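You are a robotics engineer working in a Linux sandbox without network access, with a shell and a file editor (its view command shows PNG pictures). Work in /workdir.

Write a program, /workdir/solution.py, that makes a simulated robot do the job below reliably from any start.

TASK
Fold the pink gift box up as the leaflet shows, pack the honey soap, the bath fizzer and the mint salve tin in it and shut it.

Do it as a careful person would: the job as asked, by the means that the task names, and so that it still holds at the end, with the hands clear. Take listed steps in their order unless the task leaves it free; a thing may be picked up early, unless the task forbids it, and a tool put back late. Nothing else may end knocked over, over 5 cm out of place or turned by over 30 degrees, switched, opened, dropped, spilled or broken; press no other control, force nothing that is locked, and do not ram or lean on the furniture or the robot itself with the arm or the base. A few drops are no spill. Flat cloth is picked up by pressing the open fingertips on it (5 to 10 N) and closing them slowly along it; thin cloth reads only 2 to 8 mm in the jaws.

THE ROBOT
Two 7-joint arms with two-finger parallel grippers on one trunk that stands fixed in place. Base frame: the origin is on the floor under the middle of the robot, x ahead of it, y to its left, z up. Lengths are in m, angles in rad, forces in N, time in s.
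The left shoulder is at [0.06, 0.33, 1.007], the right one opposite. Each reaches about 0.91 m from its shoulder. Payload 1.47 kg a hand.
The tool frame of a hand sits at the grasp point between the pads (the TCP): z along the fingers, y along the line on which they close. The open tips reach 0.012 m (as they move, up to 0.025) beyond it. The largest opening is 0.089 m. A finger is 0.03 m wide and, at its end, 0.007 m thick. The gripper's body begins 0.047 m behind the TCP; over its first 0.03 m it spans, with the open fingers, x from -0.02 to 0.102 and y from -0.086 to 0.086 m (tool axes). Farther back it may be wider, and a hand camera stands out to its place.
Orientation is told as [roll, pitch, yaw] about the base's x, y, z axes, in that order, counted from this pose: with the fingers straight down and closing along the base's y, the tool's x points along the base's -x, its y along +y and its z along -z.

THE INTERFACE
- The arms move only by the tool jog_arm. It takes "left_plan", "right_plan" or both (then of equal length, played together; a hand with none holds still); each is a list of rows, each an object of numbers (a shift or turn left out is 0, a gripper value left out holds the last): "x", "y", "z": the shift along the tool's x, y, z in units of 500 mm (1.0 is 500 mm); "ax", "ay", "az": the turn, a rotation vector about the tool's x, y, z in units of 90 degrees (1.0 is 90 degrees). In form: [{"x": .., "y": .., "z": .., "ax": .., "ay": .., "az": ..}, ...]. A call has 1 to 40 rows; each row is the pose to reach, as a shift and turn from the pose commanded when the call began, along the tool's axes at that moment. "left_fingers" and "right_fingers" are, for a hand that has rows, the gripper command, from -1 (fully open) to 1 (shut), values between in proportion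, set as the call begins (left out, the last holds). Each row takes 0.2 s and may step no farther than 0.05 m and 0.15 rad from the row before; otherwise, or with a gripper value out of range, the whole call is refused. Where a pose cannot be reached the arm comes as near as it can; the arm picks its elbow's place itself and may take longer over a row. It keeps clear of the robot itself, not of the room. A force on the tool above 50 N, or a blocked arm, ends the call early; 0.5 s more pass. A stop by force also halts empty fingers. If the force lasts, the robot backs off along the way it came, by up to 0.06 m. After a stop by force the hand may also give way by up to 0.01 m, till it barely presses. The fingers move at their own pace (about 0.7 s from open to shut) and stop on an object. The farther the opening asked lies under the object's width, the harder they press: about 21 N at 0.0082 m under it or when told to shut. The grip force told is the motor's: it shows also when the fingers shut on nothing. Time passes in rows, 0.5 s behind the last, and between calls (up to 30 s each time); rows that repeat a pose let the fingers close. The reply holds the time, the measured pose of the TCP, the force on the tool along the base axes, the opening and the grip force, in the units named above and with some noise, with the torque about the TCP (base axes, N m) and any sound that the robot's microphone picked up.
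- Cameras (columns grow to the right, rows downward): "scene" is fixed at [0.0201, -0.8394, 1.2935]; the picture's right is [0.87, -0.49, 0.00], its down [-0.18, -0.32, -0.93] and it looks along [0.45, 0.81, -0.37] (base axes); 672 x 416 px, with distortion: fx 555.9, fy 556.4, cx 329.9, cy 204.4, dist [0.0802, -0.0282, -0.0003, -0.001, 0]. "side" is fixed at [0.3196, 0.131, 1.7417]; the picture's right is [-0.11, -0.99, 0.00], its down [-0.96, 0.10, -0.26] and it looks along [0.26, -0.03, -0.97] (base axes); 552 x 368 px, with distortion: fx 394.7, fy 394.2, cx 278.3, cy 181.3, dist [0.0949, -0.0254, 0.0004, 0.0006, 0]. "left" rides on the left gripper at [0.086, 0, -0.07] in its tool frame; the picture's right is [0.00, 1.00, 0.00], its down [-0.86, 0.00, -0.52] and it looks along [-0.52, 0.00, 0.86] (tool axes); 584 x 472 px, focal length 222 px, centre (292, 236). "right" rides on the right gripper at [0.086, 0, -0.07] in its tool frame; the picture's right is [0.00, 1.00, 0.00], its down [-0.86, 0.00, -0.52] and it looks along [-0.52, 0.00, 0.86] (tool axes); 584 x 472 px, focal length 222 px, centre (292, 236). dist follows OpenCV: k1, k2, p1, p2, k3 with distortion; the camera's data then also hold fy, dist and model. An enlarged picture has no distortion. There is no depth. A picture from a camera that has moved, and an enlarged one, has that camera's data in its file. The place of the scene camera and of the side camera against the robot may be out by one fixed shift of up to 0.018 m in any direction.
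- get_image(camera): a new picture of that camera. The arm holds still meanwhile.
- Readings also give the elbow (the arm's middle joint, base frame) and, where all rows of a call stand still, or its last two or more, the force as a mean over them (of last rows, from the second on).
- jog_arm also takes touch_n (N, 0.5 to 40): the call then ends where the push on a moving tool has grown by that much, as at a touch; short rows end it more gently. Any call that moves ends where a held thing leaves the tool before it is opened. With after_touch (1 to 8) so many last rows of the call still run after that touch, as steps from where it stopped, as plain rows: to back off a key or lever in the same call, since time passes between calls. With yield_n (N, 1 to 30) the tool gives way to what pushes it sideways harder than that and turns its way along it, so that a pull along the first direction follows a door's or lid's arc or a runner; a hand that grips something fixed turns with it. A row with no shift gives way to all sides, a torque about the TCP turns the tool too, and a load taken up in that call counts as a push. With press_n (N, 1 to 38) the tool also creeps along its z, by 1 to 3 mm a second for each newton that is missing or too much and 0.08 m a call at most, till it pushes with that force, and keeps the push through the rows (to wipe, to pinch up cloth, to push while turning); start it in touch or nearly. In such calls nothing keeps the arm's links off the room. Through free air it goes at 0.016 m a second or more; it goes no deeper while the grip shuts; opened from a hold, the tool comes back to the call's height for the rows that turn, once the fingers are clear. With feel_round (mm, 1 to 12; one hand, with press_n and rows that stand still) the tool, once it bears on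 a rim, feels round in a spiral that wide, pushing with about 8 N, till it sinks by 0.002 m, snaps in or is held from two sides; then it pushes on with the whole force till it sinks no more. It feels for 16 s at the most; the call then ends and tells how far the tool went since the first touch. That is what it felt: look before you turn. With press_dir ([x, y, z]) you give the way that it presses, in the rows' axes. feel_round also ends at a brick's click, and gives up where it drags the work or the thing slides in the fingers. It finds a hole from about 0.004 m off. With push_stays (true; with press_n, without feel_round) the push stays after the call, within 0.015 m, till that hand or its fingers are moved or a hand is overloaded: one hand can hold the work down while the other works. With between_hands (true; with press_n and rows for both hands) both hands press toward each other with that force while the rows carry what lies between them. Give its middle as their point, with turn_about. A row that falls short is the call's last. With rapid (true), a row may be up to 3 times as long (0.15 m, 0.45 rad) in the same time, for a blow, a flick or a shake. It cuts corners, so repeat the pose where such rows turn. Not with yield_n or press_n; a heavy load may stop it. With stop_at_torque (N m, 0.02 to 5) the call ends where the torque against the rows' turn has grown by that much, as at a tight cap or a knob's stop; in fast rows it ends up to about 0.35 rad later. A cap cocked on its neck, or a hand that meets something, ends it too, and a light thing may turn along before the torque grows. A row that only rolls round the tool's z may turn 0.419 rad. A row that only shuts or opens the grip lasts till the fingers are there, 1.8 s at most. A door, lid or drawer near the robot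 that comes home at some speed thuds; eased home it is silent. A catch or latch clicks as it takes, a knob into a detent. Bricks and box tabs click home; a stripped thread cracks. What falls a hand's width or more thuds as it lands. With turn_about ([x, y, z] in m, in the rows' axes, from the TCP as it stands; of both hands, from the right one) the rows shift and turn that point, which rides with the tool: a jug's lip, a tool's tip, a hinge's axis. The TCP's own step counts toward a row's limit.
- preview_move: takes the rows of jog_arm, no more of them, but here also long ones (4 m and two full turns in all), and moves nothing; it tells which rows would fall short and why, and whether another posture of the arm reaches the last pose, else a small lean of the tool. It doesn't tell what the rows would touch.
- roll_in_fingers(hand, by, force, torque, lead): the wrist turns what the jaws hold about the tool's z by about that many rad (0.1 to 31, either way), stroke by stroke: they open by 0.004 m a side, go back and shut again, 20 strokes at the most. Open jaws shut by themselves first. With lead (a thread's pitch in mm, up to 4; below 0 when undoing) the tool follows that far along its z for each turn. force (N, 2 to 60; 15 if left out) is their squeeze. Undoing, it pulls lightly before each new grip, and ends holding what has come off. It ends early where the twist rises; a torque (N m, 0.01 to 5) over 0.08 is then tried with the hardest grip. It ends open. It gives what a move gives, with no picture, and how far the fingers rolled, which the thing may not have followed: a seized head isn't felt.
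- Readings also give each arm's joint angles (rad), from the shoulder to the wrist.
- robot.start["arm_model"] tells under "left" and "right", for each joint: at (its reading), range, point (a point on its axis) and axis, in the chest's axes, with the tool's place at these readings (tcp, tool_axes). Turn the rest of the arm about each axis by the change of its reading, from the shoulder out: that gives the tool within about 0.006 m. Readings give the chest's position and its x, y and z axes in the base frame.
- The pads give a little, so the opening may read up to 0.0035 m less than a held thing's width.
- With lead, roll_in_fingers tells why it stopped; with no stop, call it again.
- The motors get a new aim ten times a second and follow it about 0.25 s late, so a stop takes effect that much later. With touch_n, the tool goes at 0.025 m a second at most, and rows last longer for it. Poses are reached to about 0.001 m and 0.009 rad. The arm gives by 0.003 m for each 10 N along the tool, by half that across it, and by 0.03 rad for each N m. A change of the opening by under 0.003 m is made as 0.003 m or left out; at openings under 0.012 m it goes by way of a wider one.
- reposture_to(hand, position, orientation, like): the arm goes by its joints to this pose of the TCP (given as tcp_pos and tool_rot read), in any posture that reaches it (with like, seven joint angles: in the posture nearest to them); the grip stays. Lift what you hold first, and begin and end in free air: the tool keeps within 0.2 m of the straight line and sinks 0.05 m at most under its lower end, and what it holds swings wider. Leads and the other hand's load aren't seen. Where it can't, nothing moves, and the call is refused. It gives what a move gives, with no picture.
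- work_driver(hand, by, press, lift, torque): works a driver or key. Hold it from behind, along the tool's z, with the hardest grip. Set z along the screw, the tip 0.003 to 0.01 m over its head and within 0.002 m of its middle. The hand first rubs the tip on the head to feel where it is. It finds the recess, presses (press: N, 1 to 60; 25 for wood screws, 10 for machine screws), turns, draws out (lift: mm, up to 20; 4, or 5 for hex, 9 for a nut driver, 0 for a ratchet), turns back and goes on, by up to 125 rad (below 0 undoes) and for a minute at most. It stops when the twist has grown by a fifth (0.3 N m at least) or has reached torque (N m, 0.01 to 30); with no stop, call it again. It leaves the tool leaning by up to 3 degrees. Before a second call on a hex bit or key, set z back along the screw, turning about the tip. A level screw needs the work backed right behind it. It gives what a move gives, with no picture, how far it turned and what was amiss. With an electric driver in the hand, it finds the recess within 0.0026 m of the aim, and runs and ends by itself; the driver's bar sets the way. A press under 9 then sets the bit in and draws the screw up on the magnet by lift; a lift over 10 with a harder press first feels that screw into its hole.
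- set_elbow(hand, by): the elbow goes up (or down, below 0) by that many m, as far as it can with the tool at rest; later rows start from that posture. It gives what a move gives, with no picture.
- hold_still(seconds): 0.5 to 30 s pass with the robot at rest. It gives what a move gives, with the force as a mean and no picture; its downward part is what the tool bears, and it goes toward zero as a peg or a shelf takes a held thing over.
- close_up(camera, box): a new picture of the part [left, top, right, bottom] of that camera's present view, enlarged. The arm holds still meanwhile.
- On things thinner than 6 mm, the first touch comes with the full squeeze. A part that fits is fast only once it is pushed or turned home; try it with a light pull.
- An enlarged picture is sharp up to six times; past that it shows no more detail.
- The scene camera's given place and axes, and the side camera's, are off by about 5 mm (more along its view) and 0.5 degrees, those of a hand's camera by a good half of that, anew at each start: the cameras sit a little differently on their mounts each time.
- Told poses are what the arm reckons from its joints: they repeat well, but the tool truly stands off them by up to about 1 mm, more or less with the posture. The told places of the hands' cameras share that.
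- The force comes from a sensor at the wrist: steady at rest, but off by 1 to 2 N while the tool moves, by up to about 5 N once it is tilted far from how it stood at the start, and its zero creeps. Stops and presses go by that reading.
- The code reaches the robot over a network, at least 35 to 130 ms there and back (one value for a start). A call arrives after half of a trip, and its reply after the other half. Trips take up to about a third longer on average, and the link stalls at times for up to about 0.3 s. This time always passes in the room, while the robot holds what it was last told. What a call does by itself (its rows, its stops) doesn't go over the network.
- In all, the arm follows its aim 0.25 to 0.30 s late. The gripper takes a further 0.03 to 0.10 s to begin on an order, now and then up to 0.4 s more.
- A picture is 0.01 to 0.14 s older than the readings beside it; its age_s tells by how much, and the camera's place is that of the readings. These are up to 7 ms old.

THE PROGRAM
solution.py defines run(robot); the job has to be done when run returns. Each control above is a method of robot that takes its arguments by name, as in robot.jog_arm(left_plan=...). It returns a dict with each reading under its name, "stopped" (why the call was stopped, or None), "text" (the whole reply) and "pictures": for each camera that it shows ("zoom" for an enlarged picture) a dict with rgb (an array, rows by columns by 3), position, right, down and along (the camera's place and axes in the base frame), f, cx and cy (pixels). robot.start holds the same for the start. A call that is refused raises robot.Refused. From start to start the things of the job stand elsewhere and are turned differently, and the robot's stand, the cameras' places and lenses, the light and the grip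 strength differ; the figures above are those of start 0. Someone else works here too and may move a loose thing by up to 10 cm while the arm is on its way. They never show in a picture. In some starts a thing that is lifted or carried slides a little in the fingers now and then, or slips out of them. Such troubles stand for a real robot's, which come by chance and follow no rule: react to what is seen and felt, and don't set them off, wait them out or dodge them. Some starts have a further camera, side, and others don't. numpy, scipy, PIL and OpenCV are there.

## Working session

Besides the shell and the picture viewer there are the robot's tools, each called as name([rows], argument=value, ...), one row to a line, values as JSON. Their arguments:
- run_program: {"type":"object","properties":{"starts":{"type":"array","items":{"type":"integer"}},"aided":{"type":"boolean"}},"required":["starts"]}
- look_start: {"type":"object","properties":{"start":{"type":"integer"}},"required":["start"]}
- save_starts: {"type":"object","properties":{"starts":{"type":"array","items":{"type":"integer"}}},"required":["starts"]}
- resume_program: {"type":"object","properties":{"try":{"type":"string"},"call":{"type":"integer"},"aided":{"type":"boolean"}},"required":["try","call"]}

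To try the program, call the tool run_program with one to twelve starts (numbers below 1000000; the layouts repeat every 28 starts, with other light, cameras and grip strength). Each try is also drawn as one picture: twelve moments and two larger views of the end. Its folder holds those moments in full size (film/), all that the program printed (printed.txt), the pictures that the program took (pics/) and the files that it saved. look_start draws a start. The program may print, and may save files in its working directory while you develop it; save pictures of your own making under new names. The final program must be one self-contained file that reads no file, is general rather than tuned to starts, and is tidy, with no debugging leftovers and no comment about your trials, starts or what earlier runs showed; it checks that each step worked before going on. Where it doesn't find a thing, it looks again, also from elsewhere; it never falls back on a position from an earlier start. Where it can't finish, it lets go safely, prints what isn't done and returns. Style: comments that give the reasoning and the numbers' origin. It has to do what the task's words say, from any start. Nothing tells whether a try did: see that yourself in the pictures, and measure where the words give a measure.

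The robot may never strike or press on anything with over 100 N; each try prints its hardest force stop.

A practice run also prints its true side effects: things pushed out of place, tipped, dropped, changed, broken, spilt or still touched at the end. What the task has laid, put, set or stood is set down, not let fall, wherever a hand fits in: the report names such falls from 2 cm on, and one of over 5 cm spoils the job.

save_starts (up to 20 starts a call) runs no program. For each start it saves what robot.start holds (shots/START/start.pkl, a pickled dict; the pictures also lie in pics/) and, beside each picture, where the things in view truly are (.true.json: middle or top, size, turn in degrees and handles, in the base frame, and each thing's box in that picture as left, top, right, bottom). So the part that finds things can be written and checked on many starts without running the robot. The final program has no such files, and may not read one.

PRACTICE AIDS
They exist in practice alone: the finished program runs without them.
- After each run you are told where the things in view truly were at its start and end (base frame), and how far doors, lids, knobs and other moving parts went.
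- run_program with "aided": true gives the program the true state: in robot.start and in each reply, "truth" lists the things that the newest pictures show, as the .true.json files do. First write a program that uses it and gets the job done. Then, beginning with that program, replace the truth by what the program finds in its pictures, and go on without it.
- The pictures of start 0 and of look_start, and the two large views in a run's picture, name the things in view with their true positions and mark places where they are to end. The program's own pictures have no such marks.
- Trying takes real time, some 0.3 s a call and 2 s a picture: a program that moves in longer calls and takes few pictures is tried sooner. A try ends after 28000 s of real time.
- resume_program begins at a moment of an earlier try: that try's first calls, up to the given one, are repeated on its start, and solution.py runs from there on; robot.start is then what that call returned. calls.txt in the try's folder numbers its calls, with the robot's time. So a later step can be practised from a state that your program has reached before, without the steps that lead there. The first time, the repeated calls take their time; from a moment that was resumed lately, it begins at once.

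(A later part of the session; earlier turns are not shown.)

View /workdir/dev/scenes0.png

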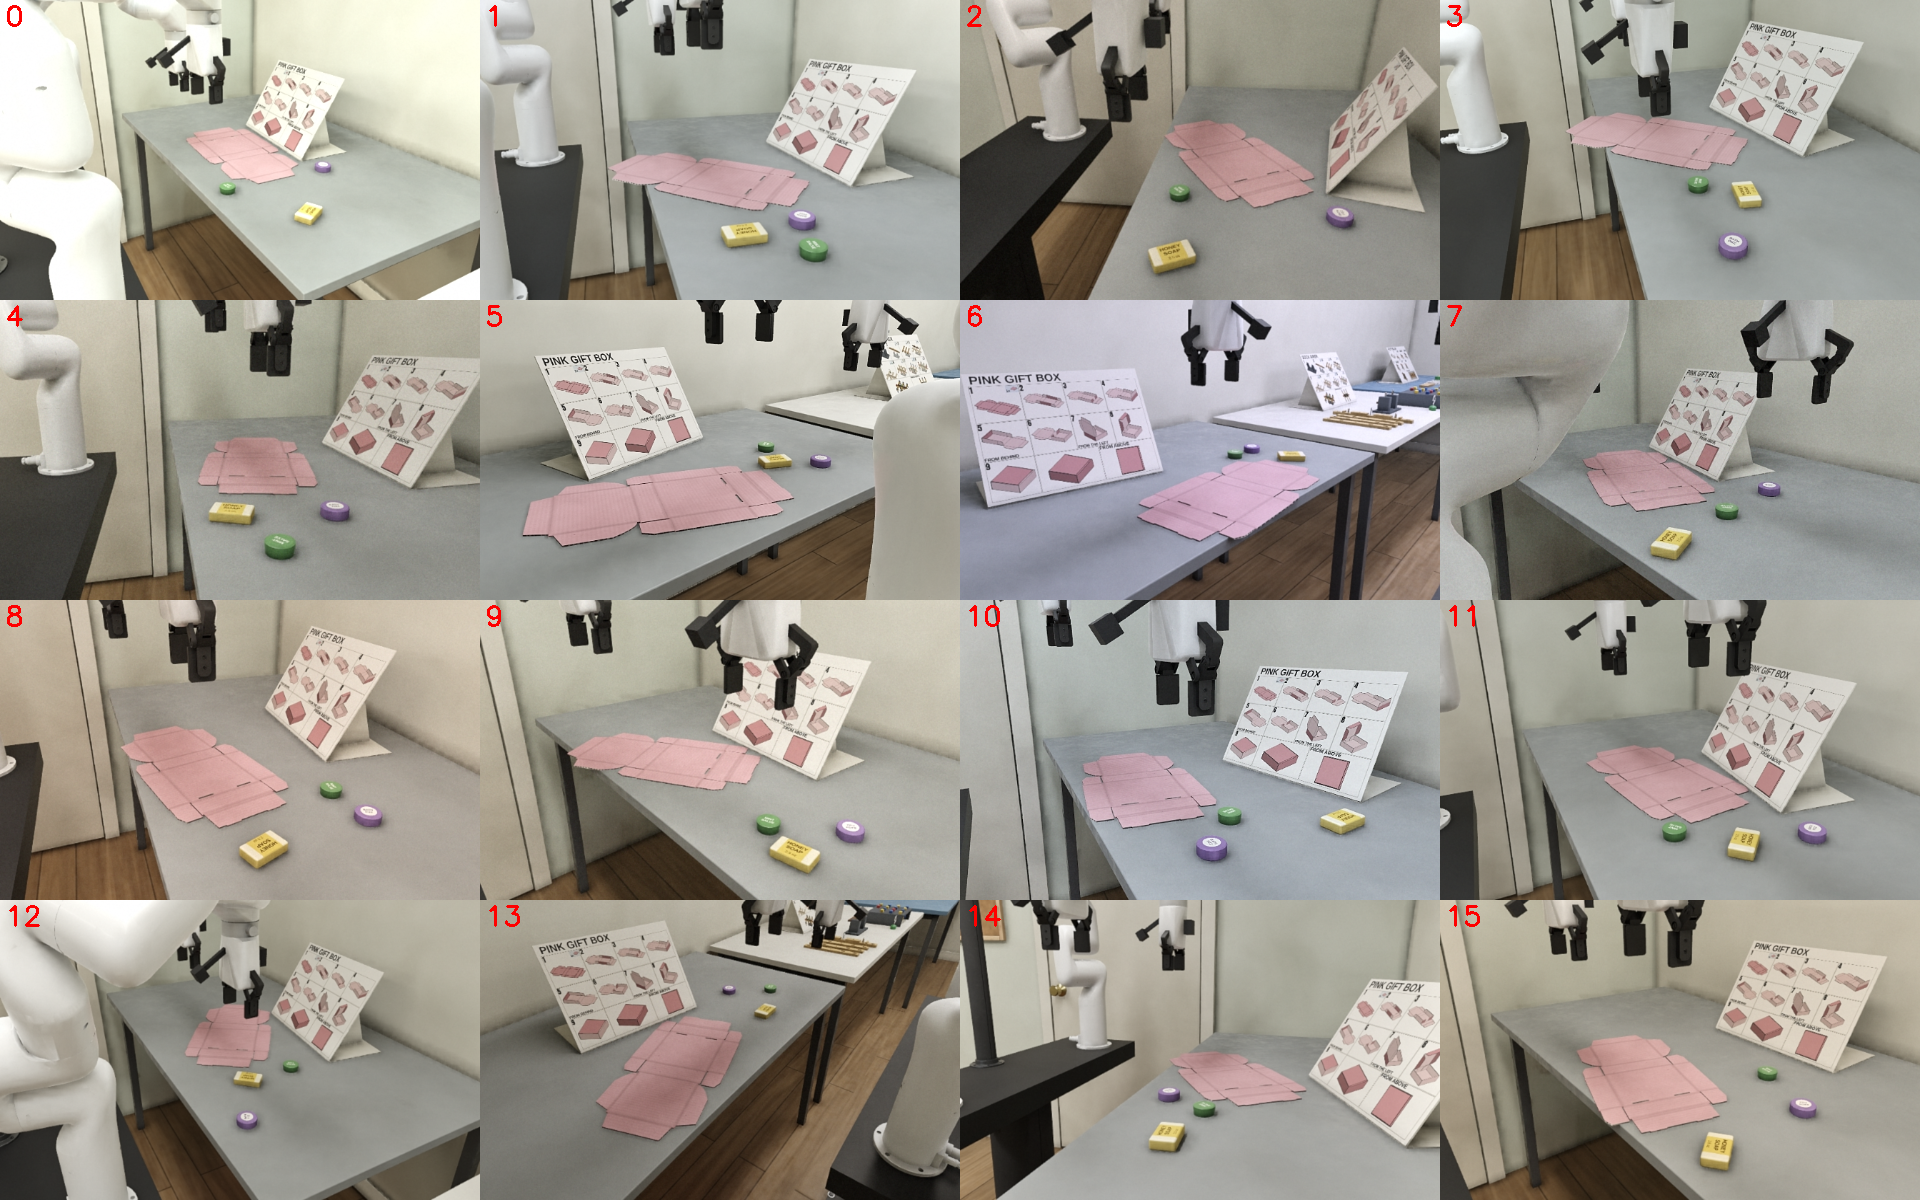

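View /workdir/dev/scenes1.png

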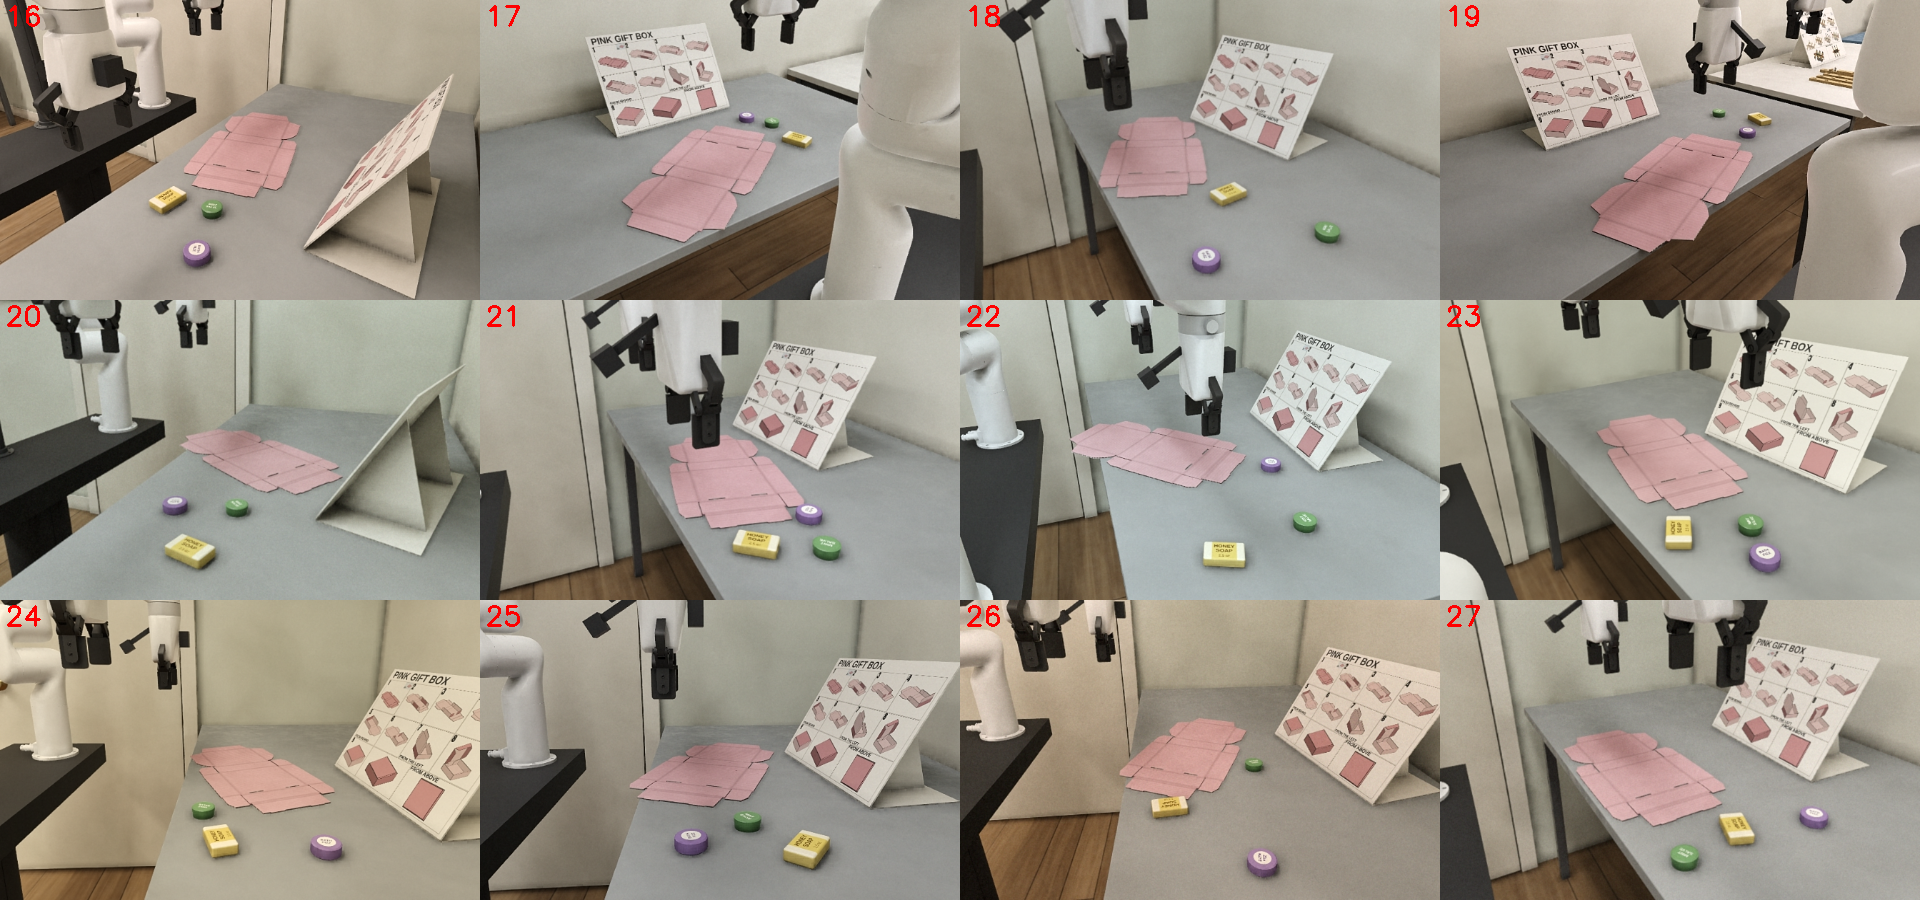

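```bash
cd /workdir; cat > solution.py <<'E'
import pickle, json
def run(robot):
    print(json.dumps(robot.start.get('truth'),indent=0) if 'truth' in robot.start else None)
    w=robot.start['pictures']['scene']['rgb'].shape
    print(w)
    sx=w[1]/480; sy=w[0]/300
    def cu(b):
        r=robot.close_up(camera='scene',box=[int(b[0]*sx),int(b[1]*sy),int(b[2]*sx),int(b[3]*sy)])
        print(r['text'])
    cu([0,60,215,215])
    cu([0,70,110,150]); cu([90,60,200,140]); cu([10,110,120,190]); cu([100,100,210,180]); cu([10,140,120,215]); cu([100,130,210,205])
E
```

```text
(no output)
```

run_program(starts=[6], aided=true)

```text
start 6: the program ran to its end; ended at 1 s after 7 calls; force stops 0; side effects: none; picture: runs/003_start6/film.png
truly, at the start (base frame, m): pink gift box middle [0.595, 0.24, 0.741], turned -176.0 degrees; honey soap middle [0.633, -0.139, 0.75], turned 40.0 degrees; pink gift box inside top [0.595, 0.238, 0.743], turned -176.0 degrees; bath fizzer middle [0.767, -0.129, 0.75], turned 71.0 degrees; mint salve tin middle [0.77, -0.043, 0.749], turned 25.0 degrees; pink gift box front wall middle [0.588, 0.346, 0.741], turned to -0.0 degrees (shut 90.0, open 0.0); pink gift box wall top middle [0.586, 0.373, 0.741], turned to -0.0 degrees (shut 90.0, open 0.0); pink gift box right front ear middle [0.477, 0.339, 0.741], turned to -0.0 degrees (shut 90.0, open 0.0); pink gift box inner wall middle [0.584, 0.401, 0.741], turned to 0.0 degrees (shut 90.0, open 0.0); pink gift box right side middle [0.484, 0.232, 0.741], turned to -0.0 degrees (shut 90.0, open 0.0); pink gift box left front ear middle [0.699, 0.354, 0.741], turned to -0.0 degrees (shut 90.0, open 0.0); pink gift box left side middle [0.706, 0.247, 0.741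], turned to 0.0 degrees (shut 90.0, open 0.0); pink gift box back wall middle [0.602, 0.134, 0.741], turned to -0.0 degrees (shut 90.0, open 0.0); pink gift box right back ear middle [0.491, 0.127, 0.741], turned to 0.0 degrees (shut 90.0, open 0.0); pink gift box left back ear middle [0.713, 0.141, 0.741], turned to 0.0 degrees (shut 90.0, open 0.0); pink gift box lid middle [0.609, 0.033, 0.741], turned to 0.0 degrees (shut 90.0, open 0.0)
truly, at the end (base frame, m): pink gift box middle [0.595, 0.24, 0.741], turned -176.0 degrees; honey soap middle [0.633, -0.139, 0.75], turned 40.0 degrees; pink gift box inside top [0.595, 0.238, 0.743], turned -176.0 degrees; bath fizzer middle [0.767, -0.129, 0.75], turned 71.0 degrees; mint salve tin middle [0.77, -0.043, 0.749], turned 25.0 degrees; pink gift box front wall middle [0.588, 0.346, 0.741], turned to -0.0 degrees (shut 90.0, open 0.0); pink gift box wall top middle [0.586, 0.373, 0.741], turned to -0.0 degrees (shut 90.0, open 0.0); pink gift box right front ear middle [0.477, 0.339, 0.741], turned to -0.0 degrees (shut 90.0, open 0.0); pink gift box inner wall middle [0.584, 0.401, 0.741], turned to 0.0 degrees (shut 90.0, open 0.0); pink gift box right side middle [0.484, 0.232, 0.741], turned to -0.0 degrees (shut 90.0, open 0.0); pink gift box left front ear middle [0.699, 0.354, 0.741], turned to -0.0 degrees (shut 90.0, open 0.0); pink gift box left side middle [0.706, 0.247, 0.741], turned to 0.0 degrees (shut 90.0, open 0.0); pink gift box back wall middle [0.602, 0.134, 0.741], turned to -0.0 degrees (shut 90.0, open 0.0); pink gift box right back ear middle [0.491, 0.127, 0.741], turned to 0.0 degrees (shut 90.0, open 0.0); pink gift box left back ear middle [0.713, 0.141, 0.741], turned to 0.0 degrees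 (shut 90.0, open 0.0); pink gift box lid middle [0.609, 0.033, 0.741], turned to 0.0 degrees (shut 90.0, open 0.0)
truly, parts that move: pink gift box front wall turns from 90 (shut) to 0 (open) degrees: -0 at the start, -0 to -0 on the way, -0 at the end; pink gift box wall top turns from 90 (shut) to 0 (open) degrees: -0 at the start, -0 to -0 on the way, -0 at the end; pink gift box right front ear turns from 90 (shut) to 0 (open) degrees: -0 at the start, -0 to -0 on the way, -0 at the end; pink gift box inner wall turns from 90 (shut) to 0 (open) degrees: 0 at the start, 0 to 0 on the way, 0 at the end; pink gift box right side turns from 90 (shut) to 0 (open) degrees: -0 at the start, -0 to -0 on the way, -0 at the end; pink gift box left front ear turns from 90 (shut) to 0 (open) degrees: -0 at the start, -0 to -0 on the way, -0 at the end; pink gift box left side turns from 90 (shut) to 0 (open) degrees: 0 at the start, 0 to 0 on the way, 0 at the end; pink gift box back wall turns from 90 (shut) to 0 (open) degrees: -0 at the start, -0 to -0 on the way, -0 at the end

"name": "pink gift box wall top",
"centre": [
0.586,
0.373,
0.741
],
"moves": "turns",
"axis": [
1.0,
0.07,
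0.0
],
"pivot": [
0.586,
0.37,
0.741
],
"now": -0.0,
"shut_open": [
90.0,
0.0
]
},
{
"name": "pink gift box right front ear",
"centre": [
0.477,
0.339,
0.741
],
"handles": [
[
0.48,
0.362,
0.741
]
],
"moves": "turns",
"axis": [
1.0,
0.07,
0.0
],
"pivot": [
0.478,
0.31,
0.741
],
"now": -0.0,
"shut_open": [
90.0,
0.0
]
},
{
"name": "pink gift box inner wall",
"centre": [
0.584,
0.401,
0.741
],
"handles": [
[
0.583,
0.417,
0.741
]
],
"moves": "turns",
"axis": [
1.0,
0.07,
0.0
],
"pivot": [
0.586,
0.377,
0.741
],
"now": 0.0,
"shut_open": [
90.0,
0.0
]
},
{
"name": "pink gift box right side",
"centre": [
0.484,
0.232,
0.741
],
"moves": "turns",
"axis": [
-0.07,
1.0,
0.0
],
"pivot": [
0.509,
0.234,
0.741
],
"now": -0.0,
"shut_open": [
90.0,
0.0
]
},
{
"name": "pink gift box left front ear",
"centre": [
0.699,
0.354,
0.741
],
"handles": [
[
0.687,
0.376,
0.741
]
],
"moves": "turns",
"axis": [
1.0,
0.07,
0.0
],
"pivot": [
0.701,
0.325,
0.741
],
"now": -0.0,
"shut_open": [
90.0,
0.0
]
},
{
"name": "pink gift box left side",
"centre": [
0.706,
0.247,
0.741
],
"moves": "turns",
"axis": [
0.07,
-1.0,
0.0
],
"pivot": [
0.681,
0.245,
0.741
],
"now": 0.0,
"shut_open": [
90.0,
0.0
]
},
{
"name": "pink gift box back wall",
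"centre": [
0.602,
0.134,
0.741
],
"moves": "turns",
"axis": [
-1.0,
-0.07,
0.0
],
"pivot": [
0.6,
0.158,
0.741
],
"now": -0.0,
"shut_open": [
90.0,
0.0
]
},
{
"name": "pink gift box right back ear",
"centre": [
0.491,
0.127,
0.741
],
"handles": [
[
0.497,
0.106,
0.741
]
],
"moves": "turns",
"axis": [
-1.0,
-0.07,
0.0
],
"pivot": [
0.489,
0.154,
0.741
],
"now": 0.0,
"shut_open": [
90.0,
0.0
]
},
{
"name": "pink gift box left back ear",
"centre": [
0.713,
0.141,
0.741
],
"handles": [
[
0.704,
0.12,
0.741
]
],
"moves": "turns",
"axis": [
-1.0,
-0.07,
0.0
],
"pivot": [
0.712,
0.169,
0.741
],
"now": 0.0,
"shut_open": [
90.0,
0.0
]
},
{
"name": "pink gift box lid",
"centre": [
0.609,
0.033,
0.741
],
"moves": "turns",
"axis": [
-1.0,
-0.07,
0.0
],
"pivot": [
0.604,
0.109,
0.741
],
"now": 0.0,
"shut_open": [
90.0,
0.0
]
}
]
(416, 672, 3)
1.94 times; it has an f, cx and cy of its own
3.79 times; it has an f, cx and cy of its own
3.77 times; it has an f, cx and cy of its own
3.78 times; it has an f, cx and cy of its own
3.76 times; it has an f, cx and cy of its own
4.04 times; it has an f, cx and cy of its own
4.01 times; it has an f, cx and cy of its own
```

```bash
cd /workdir; ls -R runs/003_start6; python3 -c "
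import cv2,glob,numpy as np
f=sorted(glob.glob('runs/003_start6/pics/*zoom*.png')); print(f)
ims=[cv2.resize(cv2.imread(x),(800,520)) for x in f[1:]]
cv2.imwrite('dev/leaf.png',np.vstack([np.hstack(ims[i:i+2]) for i in (0,2,4)]))
"
```

```text
runs/003_start6:
calls.txt
film
film.png
pics
printed.txt
solution.py

runs/003_start6/film:
00_0s.png
01_0s.png
02_0s.png
03_0s.png
04_0s.png
05_0s.png
06_1s.png
07_1s.png
08_1s.png
09_1s.png
10_1s.png
11_1s.png

runs/003_start6/pics:
000_left.json
000_left.png
000_right.json
000_right.png
000_scene.json
000_scene.png
000_side.json
000_side.png
001_zoom.json
001_zoom.png
002_zoom.json
002_zoom.png
003_zoom.json
003_zoom.png
004_zoom.json
004_zoom.png
005_zoom.json
005_zoom.png
006_zoom.json
006_zoom.png
007_zoom.json
007_zoom.png
['runs/003_start6/pics/001_zoom.png', 'runs/003_start6/pics/002_zoom.png', 'runs/003_start6/pics/003_zoom.png', 'runs/003_start6/pics/004_zoom.png', 'runs/003_start6/pics/005_zoom.png', 'runs/003_start6/pics/006_zoom.png', 'runs/003_start6/pics/007_zoom.png']
```

View /workdir/dev/leaf.png

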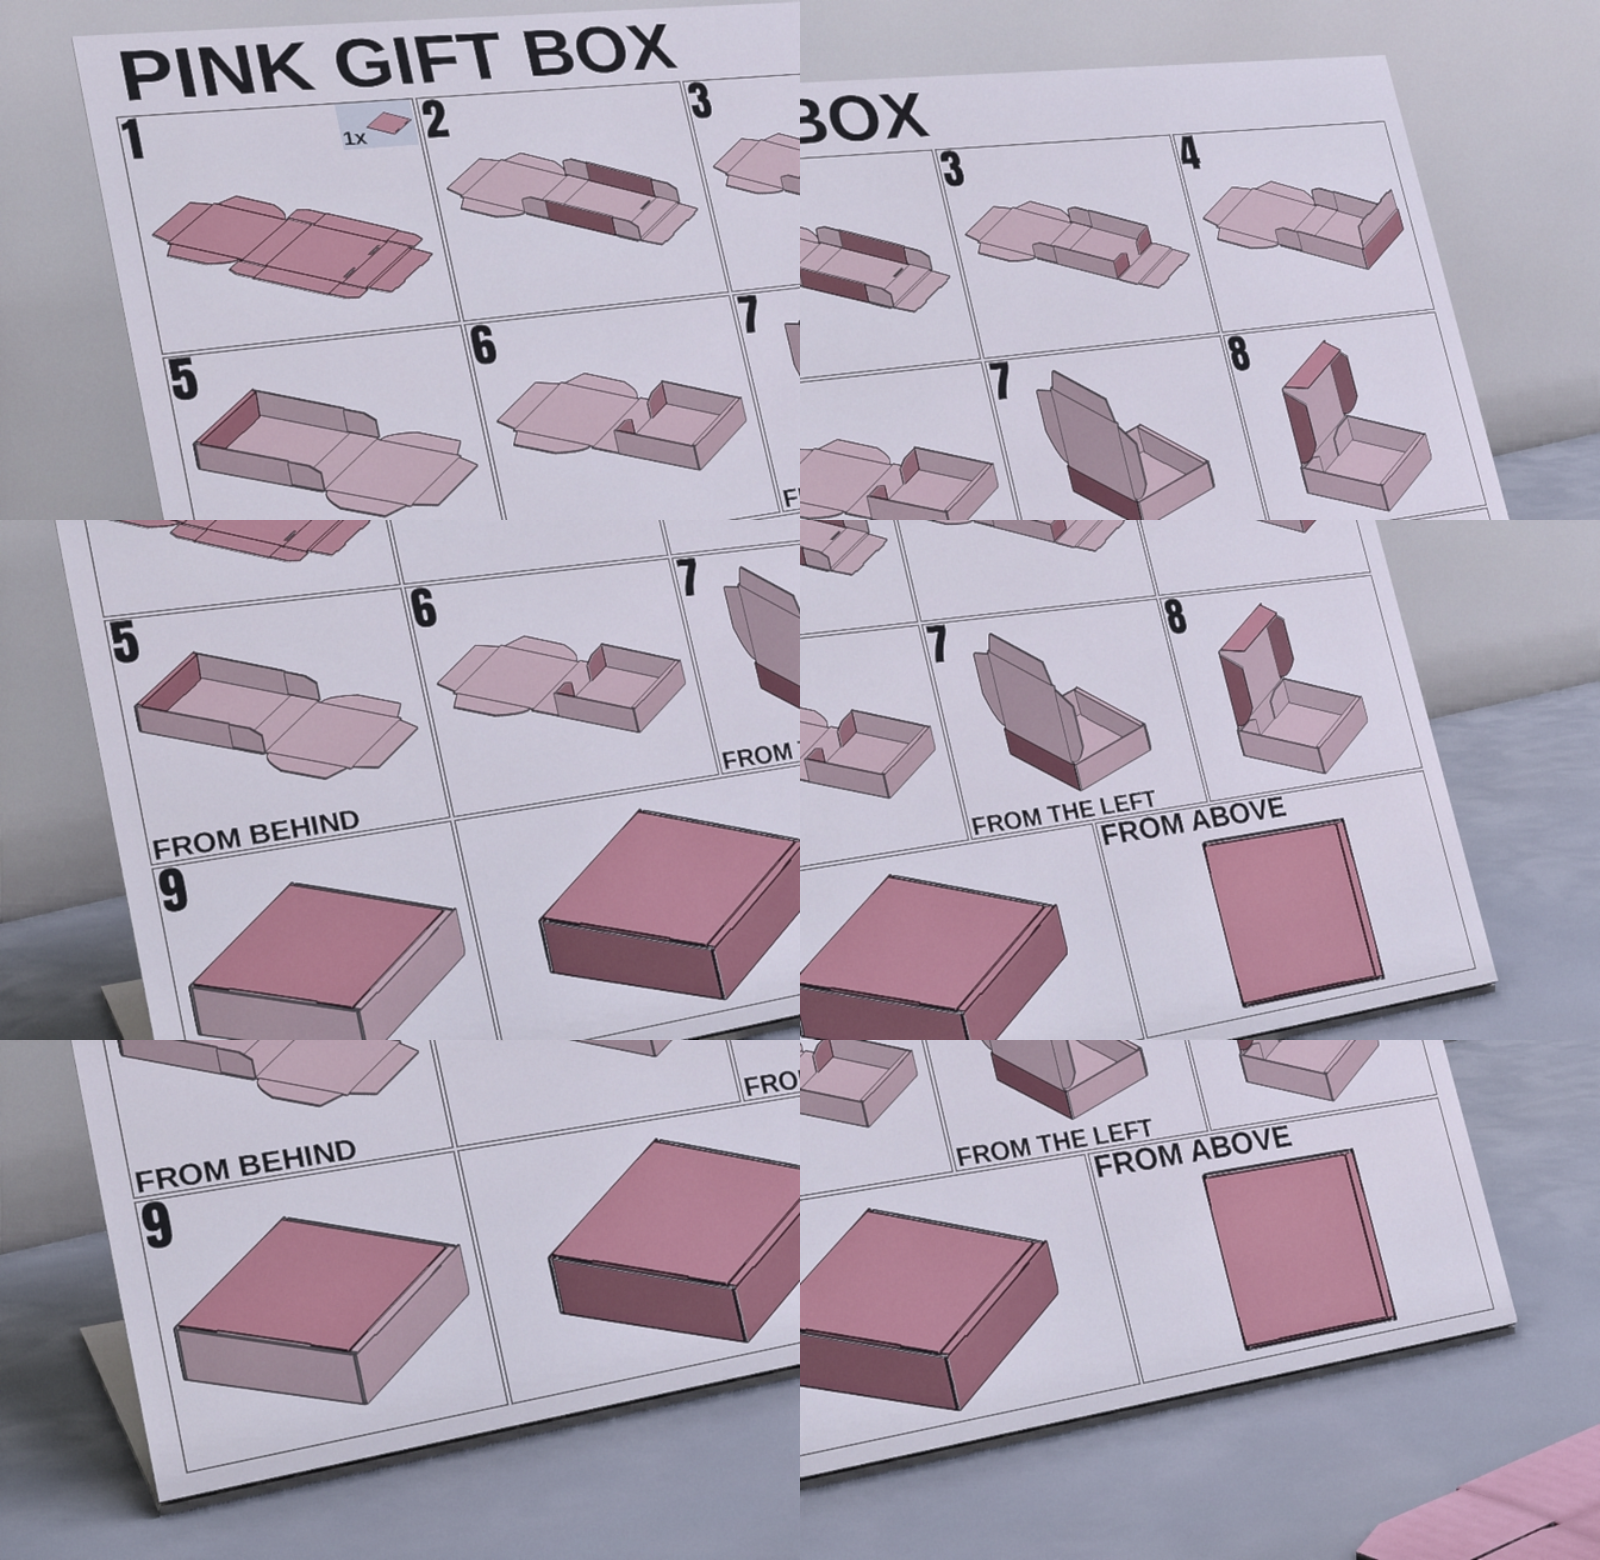

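```bash
cd /workdir; cat > dev/geo.py <<'E'
import pickle, json, glob, numpy as np, collections
acc=collections.defaultdict(list)
for s in range(28):
    th={}
    for f in glob.glob(f'shots/{s}/pics/*.true.json'):
        for t in json.load(open(f))['things']: th[t['name']]=t
    b=th.get('pink gift box')
    c=np.array(b['centre']); a=np.radians(b['yaw'])
    R=np.array([[np.cos(a),-np.sin(a),0],[np.sin(a),np.cos(a),0],[0,0,1]])
    for n,t in th.items():
        if 'pivot' in t:
            for k in ('centre','pivot'):
                acc[n,k].append(R.T@(np.array(t[k])-c))
            acc[n,'axis'].append(R.T@np.array(t['axis'])/1000)
            if 'handles' in t: acc[n,'handle'].append(R.T@(np.array(t['handles'][0])-c))
for k in sorted(acc): print(k[0][14:].ljust(18),k[1].ljust(7),np.round(np.mean(acc[k],0)*1000,1),len(acc[k]))
E
python3 dev/geo.py; python3 -c "
import cv2,numpy as np
ims=[cv2.resize(cv2.imread(f'shots/{s}/pics/000_side.png'),(480,320)) for s in range(16)]
cv2.imwrite('dev/sides.png',np.vstack([np.hstack(ims[i:i+4]) for i in range(0,16,4)]))
"
```

```text
back wall          axis    [ 1. -0.  0.] 28
back wall          centre  [1.000e-01 1.062e+02 0.000e+00] 28
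back wall          pivot   [ 0.  81.5  0. ] 28
front wall         axis    [-1.  0.  0.] 26
front wall         centre  [   0.  -106.3    0. ] 26
front wall         pivot   [ -0.  -81.7   0. ] 26
inner wall         axis    [-1.  0.  0.] 19
inner wall         centre  [   0.3 -161.6    0. ] 19
inner wall         handle  [   0.2 -177.7    0. ] 19
inner wall         pivot   [   0.2 -137.3    0. ] 19
left back ear      axis    [ 1. -0.  0.] 27
left back ear      centre  [-110.8  105.8    0. ] 27
left back ear      handle  [-101.   126.8    0. ] 27
left back ear      pivot   [-111.7   78.3    0. ] 27
left front ear     axis    [-1.  0.  0.] 28
left front ear     centre  [-111.  -107.3    0. ] 28
left front ear     handle  [-101.1 -130.1    0. ] 28
left front ear     pivot   [-111.7  -78.1    0. ] 28
left lid wing      axis    [0. 1. 0.] 26
left lid wing      centre  [-100.7  210.6    0. ] 26
left lid wing      handle  [-114.9  221.8    0. ] 26
left lid wing      pivot   [-81.8 207.4   0. ] 26
left side          axis    [0. 1. 0.] 28
left side          centre  [-111.3    0.2    0. ] 28
left side          pivot   [-86.5   0.1   0. ] 28
lid                axis    [ 1. -0.  0.] 24
lid                centre  [2.000e-01 2.073e+02 0.000e+00] 24
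lid                pivot   [1.000e-01 1.306e+02 0.000e+00] 24
lid flap           axis    [ 1. -0.  0.] 8
lid flap           centre  [  0.8 304.    0. ] 8
lid flap           handle  [  0.9 316.9   0. ] 8
lid flap           pivot   [  0.7 283.6   0. ] 8
right back ear     axis    [ 1. -0.  0.] 21
right back ear     centre  [111.2 105.5   0. ] 21
right back ear     handle  [107.  126.4   0. ] 21
right back ear     pivot   [111.9  77.9   0. ] 21
right front ear    axis    [-1. -0.  0.] 9
right front ear    centre  [ 111.1 -107.4    0. ] 9
right front ear    handle  [ 106.8 -130.     0. ] 9
right front ear    pivot   [111.7 -78.1   0. ] 9
right lid wing     axis    [-0. -1.  0.] 10
right lid wing     centre  [101.4 210.5   0. ] 10
right lid wing     handle  [115.6 221.8   0. ] 10
right lid wing     pivot   [ 82.7 207.2   0. ] 10
right side         axis    [-0. -1.  0.] 23
right side         centre  [111.2   0.    0. ] 23
right side         pivot   [86.6 -0.1  0. ] 23
wall top           axis    [-1.  0.  0.] 22
wall top           centre  [ 1.000e-01 -1.342e+02  0.000e+00] 22
wall top           pivot   [ 1.000e-01 -1.306e+02  0.000e+00] 22
```

View /workdir/dev/sides.png

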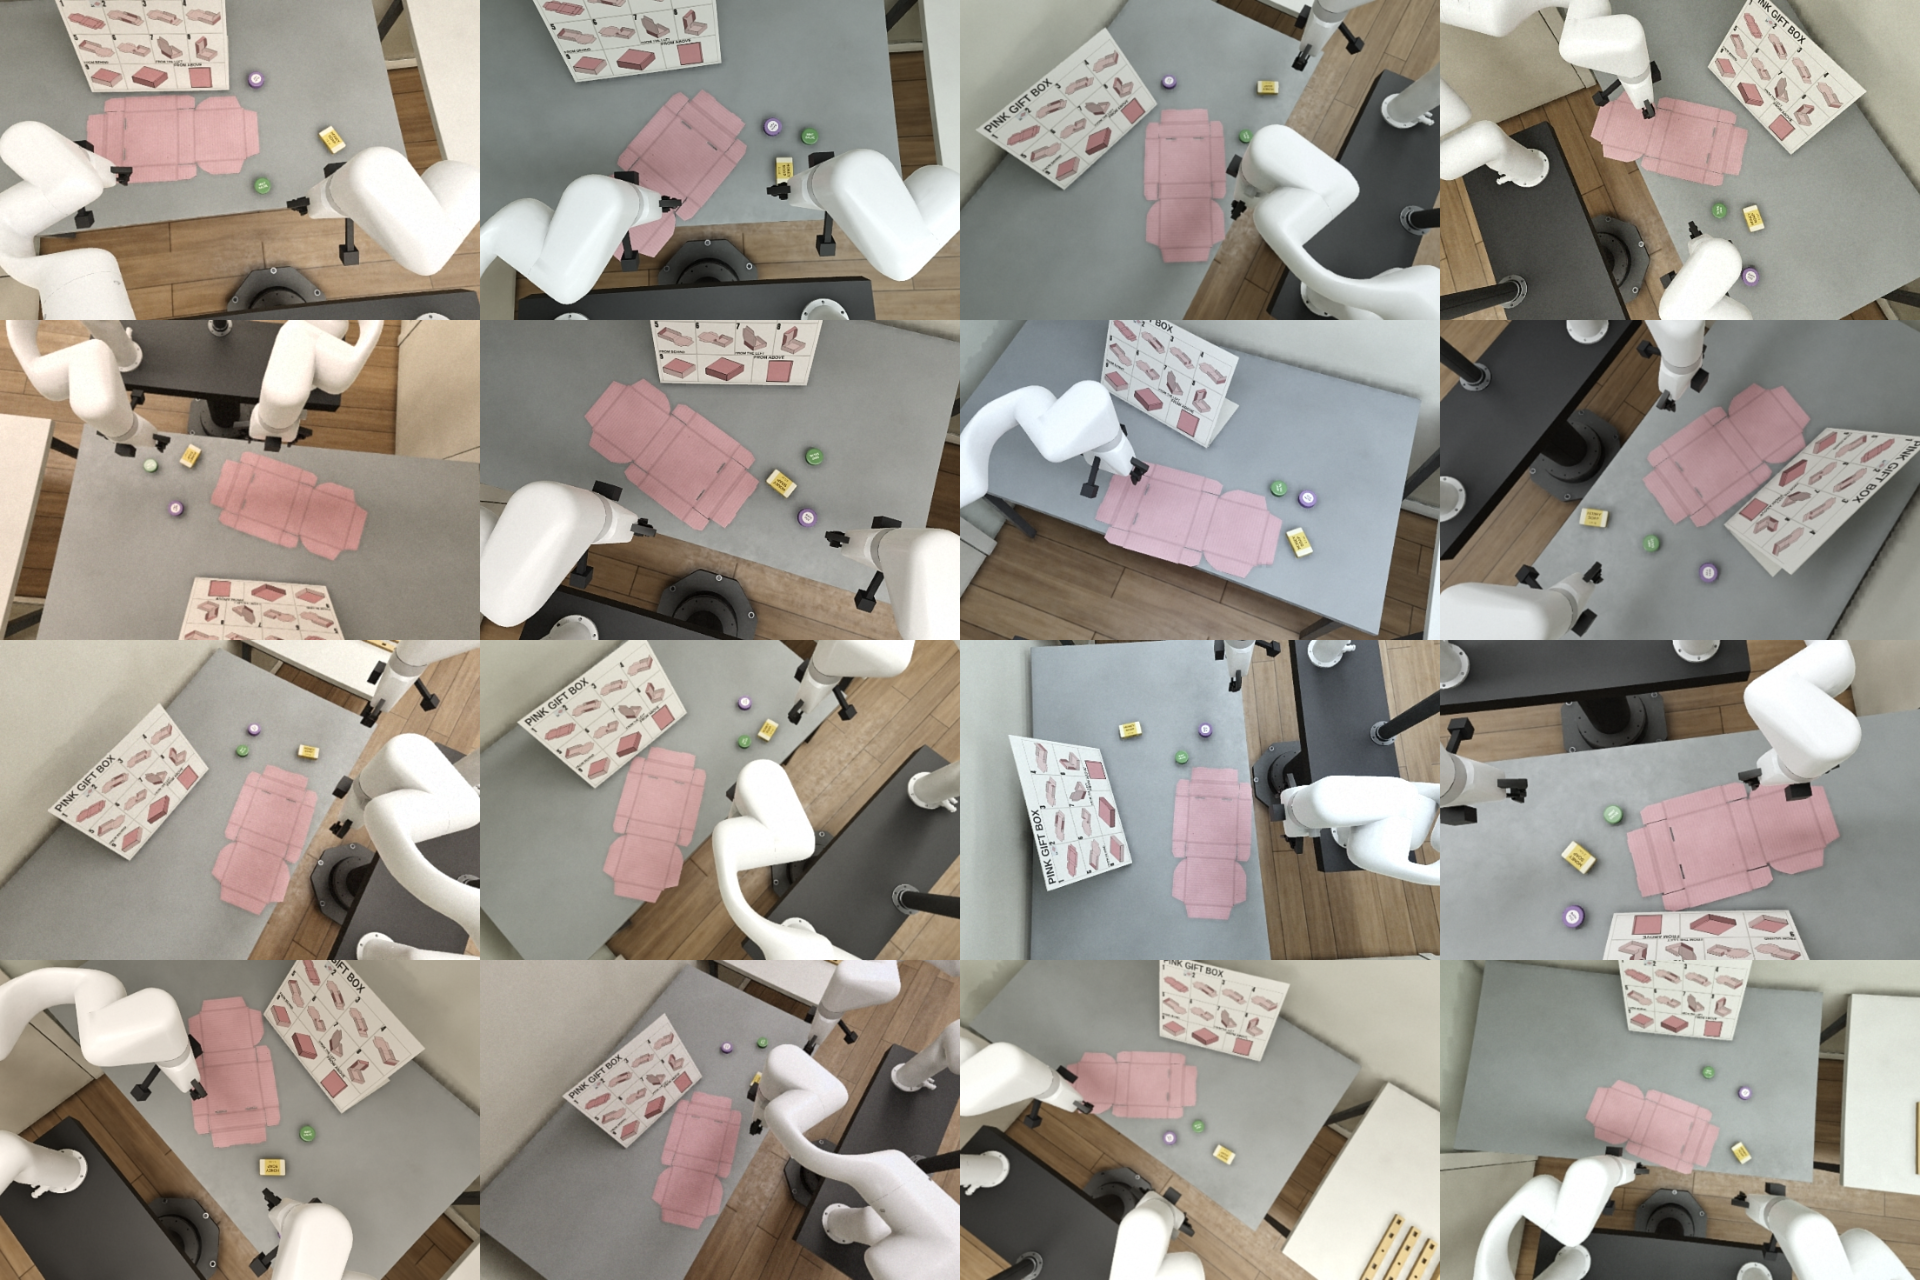

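```bash
cd /workdir; cat > dev/lib0.py <<'E'
import numpy as np, cv2, json, pickle
from scipy.spatial.transform import Rotation as Rot, Slerp
np.set_printoptions(precision=4, suppress=True, linewidth=200)
DOWN=np.diag([-1.,1.,-1.])
def Rx(a): return Rot.from_rotvec([np.radians(a),0,0]).as_matrix()
def Ry(a): return Rot.from_rotvec([0,np.radians(a),0]).as_matrix()
def Rz(a): return Rot.from_rotvec([0,0,np.radians(a)]).as_matrix()
def rot_of(rpy): return Rot.from_euler('xyz',rpy).as_matrix()@DOWN
def rpy_of(R): return Rot.from_matrix(R@DOWN.T).as_euler('xyz').tolist()
class Bot:
    def __init__(s,robot):
        s.r=robot; s.last=robot.start; s.cmd={}
        for h in ('left','right'): s.sync(h)
    def pose(s,h): return np.array(s.last[h+'_tcp_pos']),rot_of(s.last[h+'_tool_rot'])
    def sync(s,h): s.cmd[h]=s.pose(h)
    def row(s,h,p,R):
        p0,R0=s.cmd[h]; d=R0.T@(p-p0)/0.5; a=Rot.from_matrix(R0.T@R).as_rotvec()/(np.pi/2)
        return dict(zip(('x','y','z','ax','ay','az'),map(float,[*d,*a])))
    def move(s,step=0.04,ang=0.13,fingers={},**tg):
        n=1
        for h,(p,R) in tg.items():
            p0,R0=s.cmd[h]
            n=max(n,int(np.ceil(np.linalg.norm(np.array(p)-p0)/step)),int(np.ceil(Rot.from_matrix(R0.T@R).magnitude()/ang)))
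        paths={}
        for h,(p,R) in tg.items():
            p0,R0=s.cmd[h]; v=Rot.from_matrix(R0.T@R).as_rotvec()
            paths[h]=[(p0+(np.array(p)-p0)*i/n,R0@Rot.from_rotvec(v*i/n).as_matrix()) for i in range(1,n+1)]
        return s.play(paths,fingers)
    def play(s,paths,fingers={},**kw):
        n=len(next(iter(paths.values())))
        for i in range(0,n,40):
            a={h+'_plan':[s.row(h,*q) for q in P[i:i+40]] for h,P in paths.items()}
            a.update({h+'_fingers':v for h,v in fingers.items()})
            s.last=s.r.jog_arm(**a,**kw)
            for h,P in paths.items(): s.cmd[h]=P[i:i+40][-1]
            if s.last['stopped']:
                print('STOP',s.last['stopped'])
                for h in paths: s.sync(h)
                break
        return s.last
E
cat > dev/e1.py <<'E'
def run(robot):
    b=Bot(robot)
    r=b.move(left=([0.56,0.24,1.05],Ry(31)@DOWN), right=([0.45,-0.2,1.0],DOWN))
    print(r['text'], r.keys(), r.get('pictures',{}).keys())
    r=robot.get_image(camera='left'); print(r['text'], r.keys())
    for box in ([100,130,300,290],[220,130,420,290],[300,130,500,290]):
        robot.close_up(camera='left',box=box)
    # the right gripper seen by the left camera
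    r=b.move(right=([0.5,-0.1,0.9],DOWN),left=([0.5,0.2,0.95],Rz(-90)@Ry(-59)@DOWN))
    print(r['text'])
    for f in (-1,0,1):
        r=b.play({'right':[b.cmd['right']]*5},{'right':f}); print(r['right_width'])
        robot.get_image(camera='left')
        robot.close_up(camera='left',box=[172,86,412,326])
    b.move(right=([0.5,-0.1,0.9],Rz(90)@DOWN))
    for f in (1,0,-1):
        r=b.play({'right':[b.cmd['right']]*5},{'right':f}); print(r['right_width'])
        robot.get_image(camera='left')
        robot.close_up(camera='left',box=[172,86,412,326])
E
cat dev/lib0.py dev/e1.py > solution.py
```

```text
(no output)
```

run_program(starts=[27], aided=true)

```text
start 27: the program ran to its end; ended at 25 s after 25 calls; force stops 0; side effects: none; picture: runs/004_start27/film.png
truly, at the start (base frame, m): pink gift box middle [0.52, 0.173, 0.741], turned 1.0 degrees; honey soap middle [0.566, -0.104, 0.75], turned -111.0 degrees; pink gift box inside top [0.52, 0.174, 0.743], turned 1.0 degrees; bath fizzer middle [0.718, -0.147, 0.75], turned -57.0 degrees; mint salve tin middle [0.442, -0.128, 0.749], turned 114.0 degrees; pink gift box left back ear middle [0.408, 0.277, 0.741], turned to 0.0 degrees (shut 90.0, open 0.0); pink gift box left side middle [0.409, 0.171, 0.741], turned to 0.0 degrees (shut 90.0, open 0.0); pink gift box back wall middle [0.519, 0.279, 0.741], turned to -0.0 degrees (shut 90.0, open 0.0); pink gift box left lid wing middle [0.417, 0.382, 0.741], turned to 0.0 degrees (shut 90.0, open 0.0); pink gift box lid middle [0.518, 0.38, 0.741], turned to 0.0 degrees (shut 90.0, open 0.0); pink gift box left front ear middle [0.411, 0.064, 0.741], turned to -0.0 degrees (shut 90.0, open 0.0); pink gift box front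 wall middle [0.522, 0.066, 0.741], turned to -0.0 degrees (shut 90.0, open 0.0); pink gift box right back ear middle [0.63, 0.28, 0.741], turned to 0.0 degrees (shut 90.0, open 0.0); pink gift box right side middle [0.631, 0.174, 0.741], turned to 0.0 degrees (shut 90.0, open 0.0); pink gift box wall top middle [0.522, 0.038, 0.741], turned to -0.0 degrees (shut 90.0, open 0.0); pink gift box right lid wing middle [0.618, 0.384, 0.741], turned to 0.0 degrees (shut 90.0, open 0.0)
truly, at the end (base frame, m): pink gift box middle [0.52, 0.173, 0.741], turned 1.0 degrees; honey soap middle [0.566, -0.104, 0.75], turned -111.0 degrees; pink gift box inside top [0.52, 0.174, 0.743], turned 1.0 degrees; bath fizzer middle [0.718, -0.147, 0.75], turned -57.0 degrees; mint salve tin middle [0.442, -0.128, 0.749], turned 114.0 degrees; pink gift box inner wall middle [0.522, 0.011, 0.741], turned to 0.0 degrees (shut 90.0, open 0.0); pink gift box back wall middle [0.519, 0.279, 0.741], turned to -0.0 degrees (shut 90.0, open 0.0); pink gift box wall top middle [0.522, 0.038, 0.741], turned to -0.0 degrees (shut 90.0, open 0.0); pink gift box right side middle [0.631, 0.174, 0.741], turned to 0.0 degrees (shut 90.0, open 0.0); pink gift box left side middle [0.409, 0.171, 0.741], turned to 0.0 degrees (shut 90.0, open 0.0); pink gift box front wall middle [0.522, 0.066, 0.741], turned to -0.0 degrees (shut 90.0, open 0.0); pink gift box right back ear middle [0.63, 0.28, 0.741], turned to 0.0 degrees (shut 90.0, open 0.0); pink gift box left back ear middle [0.408, 0.277, 0.741], turned to 0.0 degrees (shut 90.0, open 0.0); pink gift box left front ear middle [0.411, 0.064, 0.741], turned to -0.0 degrees (shut 90.0, open 0.0); pink gift box lid middle [0.518, 0.38, 0.741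], turned to 0.0 degrees (shut 90.0, open 0.0); pink gift box right front ear middle [0.633, 0.066, 0.741], turned to -0.0 degrees (shut 90.0, open 0.0)
truly, parts that move: pink gift box left back ear turns from 90 (shut) to 0 (open) degrees: 0 at the start, 0 to 0 on the way, 0 at the end; pink gift box left side turns from 90 (shut) to 0 (open) degrees: 0 at the start, 0 to 0 on the way, 0 at the end; pink gift box back wall turns from 90 (shut) to 0 (open) degrees: -0 at the start, -0 to -0 on the way, -0 at the end; pink gift box left lid wing turns from 90 (shut) to 0 (open) degrees: 0 at the start, 0 to 0 on the way, 0 at the end; pink gift box lid turns from 90 (shut) to 0 (open) degrees: 0 at the start, 0 to 0 on the way, 0 at the end; pink gift box left front ear turns from 90 (shut) to 0 (open) degrees: -0 at the start, -0 to -0 on the way, -0 at the end; pink gift box front wall turns from 90 (shut) to 0 (open) degrees: -0 at the start, -0 to -0 on the way, -0 at the end; pink gift box right back ear turns from 90 (shut) to 0 (open) degrees: 0 at the start, 0 to 0 on the way, 0 at the end
time: 2.1
left_tcp_pos: [0.5596, 0.2399, 1.0489]
left_tool_rot: [-0.002, 0.543, -0.002]
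left_contact_force: [0.4, 0.4, 0.2]
left_moment: [-0.04, 0.04, 0.03]
left_width: 0.0889
left_grasp_force: 0.0
left_joint angles: [2.918, -0.866, -2.201, 0.731, -0.44, 2.253, -2.683]
left_elbow: [0.307, 0.3429, 1.173]
right_tcp_pos: [0.4507, -0.2, 1.0005]
right_tool_rot: [-0.002, 0.002, 0.002]
right_contact_force: [0.0, 0.1, -0.3]
right_moment: [-0.01, 0.01, 0.0]
right_width: 0.0889
right_grasp_force: 0.0
right_joint angles: [1.489, -0.443, -1.009, 2.152, -0.389, 1.264, -2.491]
right_elbow: [0.0959, -0.434, 1.2839]
left joints allow a turn about the tool's z of: [0.349, -5.76]
right joints allow a turn about the tool's z of: [5.76, -1.047]
chest position: [0.0002, -0.0001, 1.0072]
chest axes: [[1.0, -0.0002, 0.0], [0.0002, 1.0, 0.0], [0.0, 0.0, 1.0]] dict_keys(['stopped', 'text', 'time', 'left_tcp_pos', 'left_tool_rot', 'left_contact_force', 'left_moment', 'left_width', 'left_grasp_force', 'left_joint angles', 'left_elbow', 'right_tcp_pos', 'right_tool_rot', 'right_contact_force', 'right_moment', 'right_width', 'right_grasp_force', 'right_joint angles', 'right_elbow', "left joints allow a turn about the tool's z of", "right joints allow a turn about the tool's z of", 'chest position', 'chest axes', 'truth', 'pictures']) dict_keys([])
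taken dict_keys(['stopped', 'text', 'taken', 'truth', 'pictures'])
time: 5.8
left_tcp_pos: [0.5202, 0.2132, 0.9855]
left_tool_rot: [-0.347, -0.485, -0.882]
left_contact_force: [0.2, 0.1, -0.2]
left_moment: [-0.02, 0.03, -0.01]
left_width: 0.0889
left_grasp_force: 0.0
left_joint angles: [2.21, -2.019, -0.831, 2.016, -1.365, 1.904, -3.06]
left_elbow: [0.2581, 0.5309, 0.9117]
left hand out of reach, approached as far as the arm can: row 12 (row 12: joint 2, 7 at its end (1 is at the shoulder); short by 0.007 m and 0.122 rad)
right_tcp_pos: [0.486, -0.1297, 0.93]
right_tool_rot: [0.0, 0.002, 0.002]
right_contact_force: [0.0, 0.6, -0.3]
right_moment: [-0.08, 0.0, 0.01]
right_width: 0.0889
right_grasp_force: 0.1
right_joint angles: [1.705, 0.161, -1.309, 2.096, 0.183, 1.012, -2.841]
right_elbow: [0.1019, -0.2639, 1.2939]
left joints allow a turn about the tool's z of: [0.0, -6.283]
right joints allow a turn about the tool's z of: [6.283, -0.175]
chest position: [0.0001, -0.0001, 1.0072]
chest axes: [[1.0, 0.0, 0.0], [0.0, 1.0, 0.0], [0.0, 0.0, 1.0]]
0.0889
0.0446
0.0
0.0
0.0446
0.0889
```

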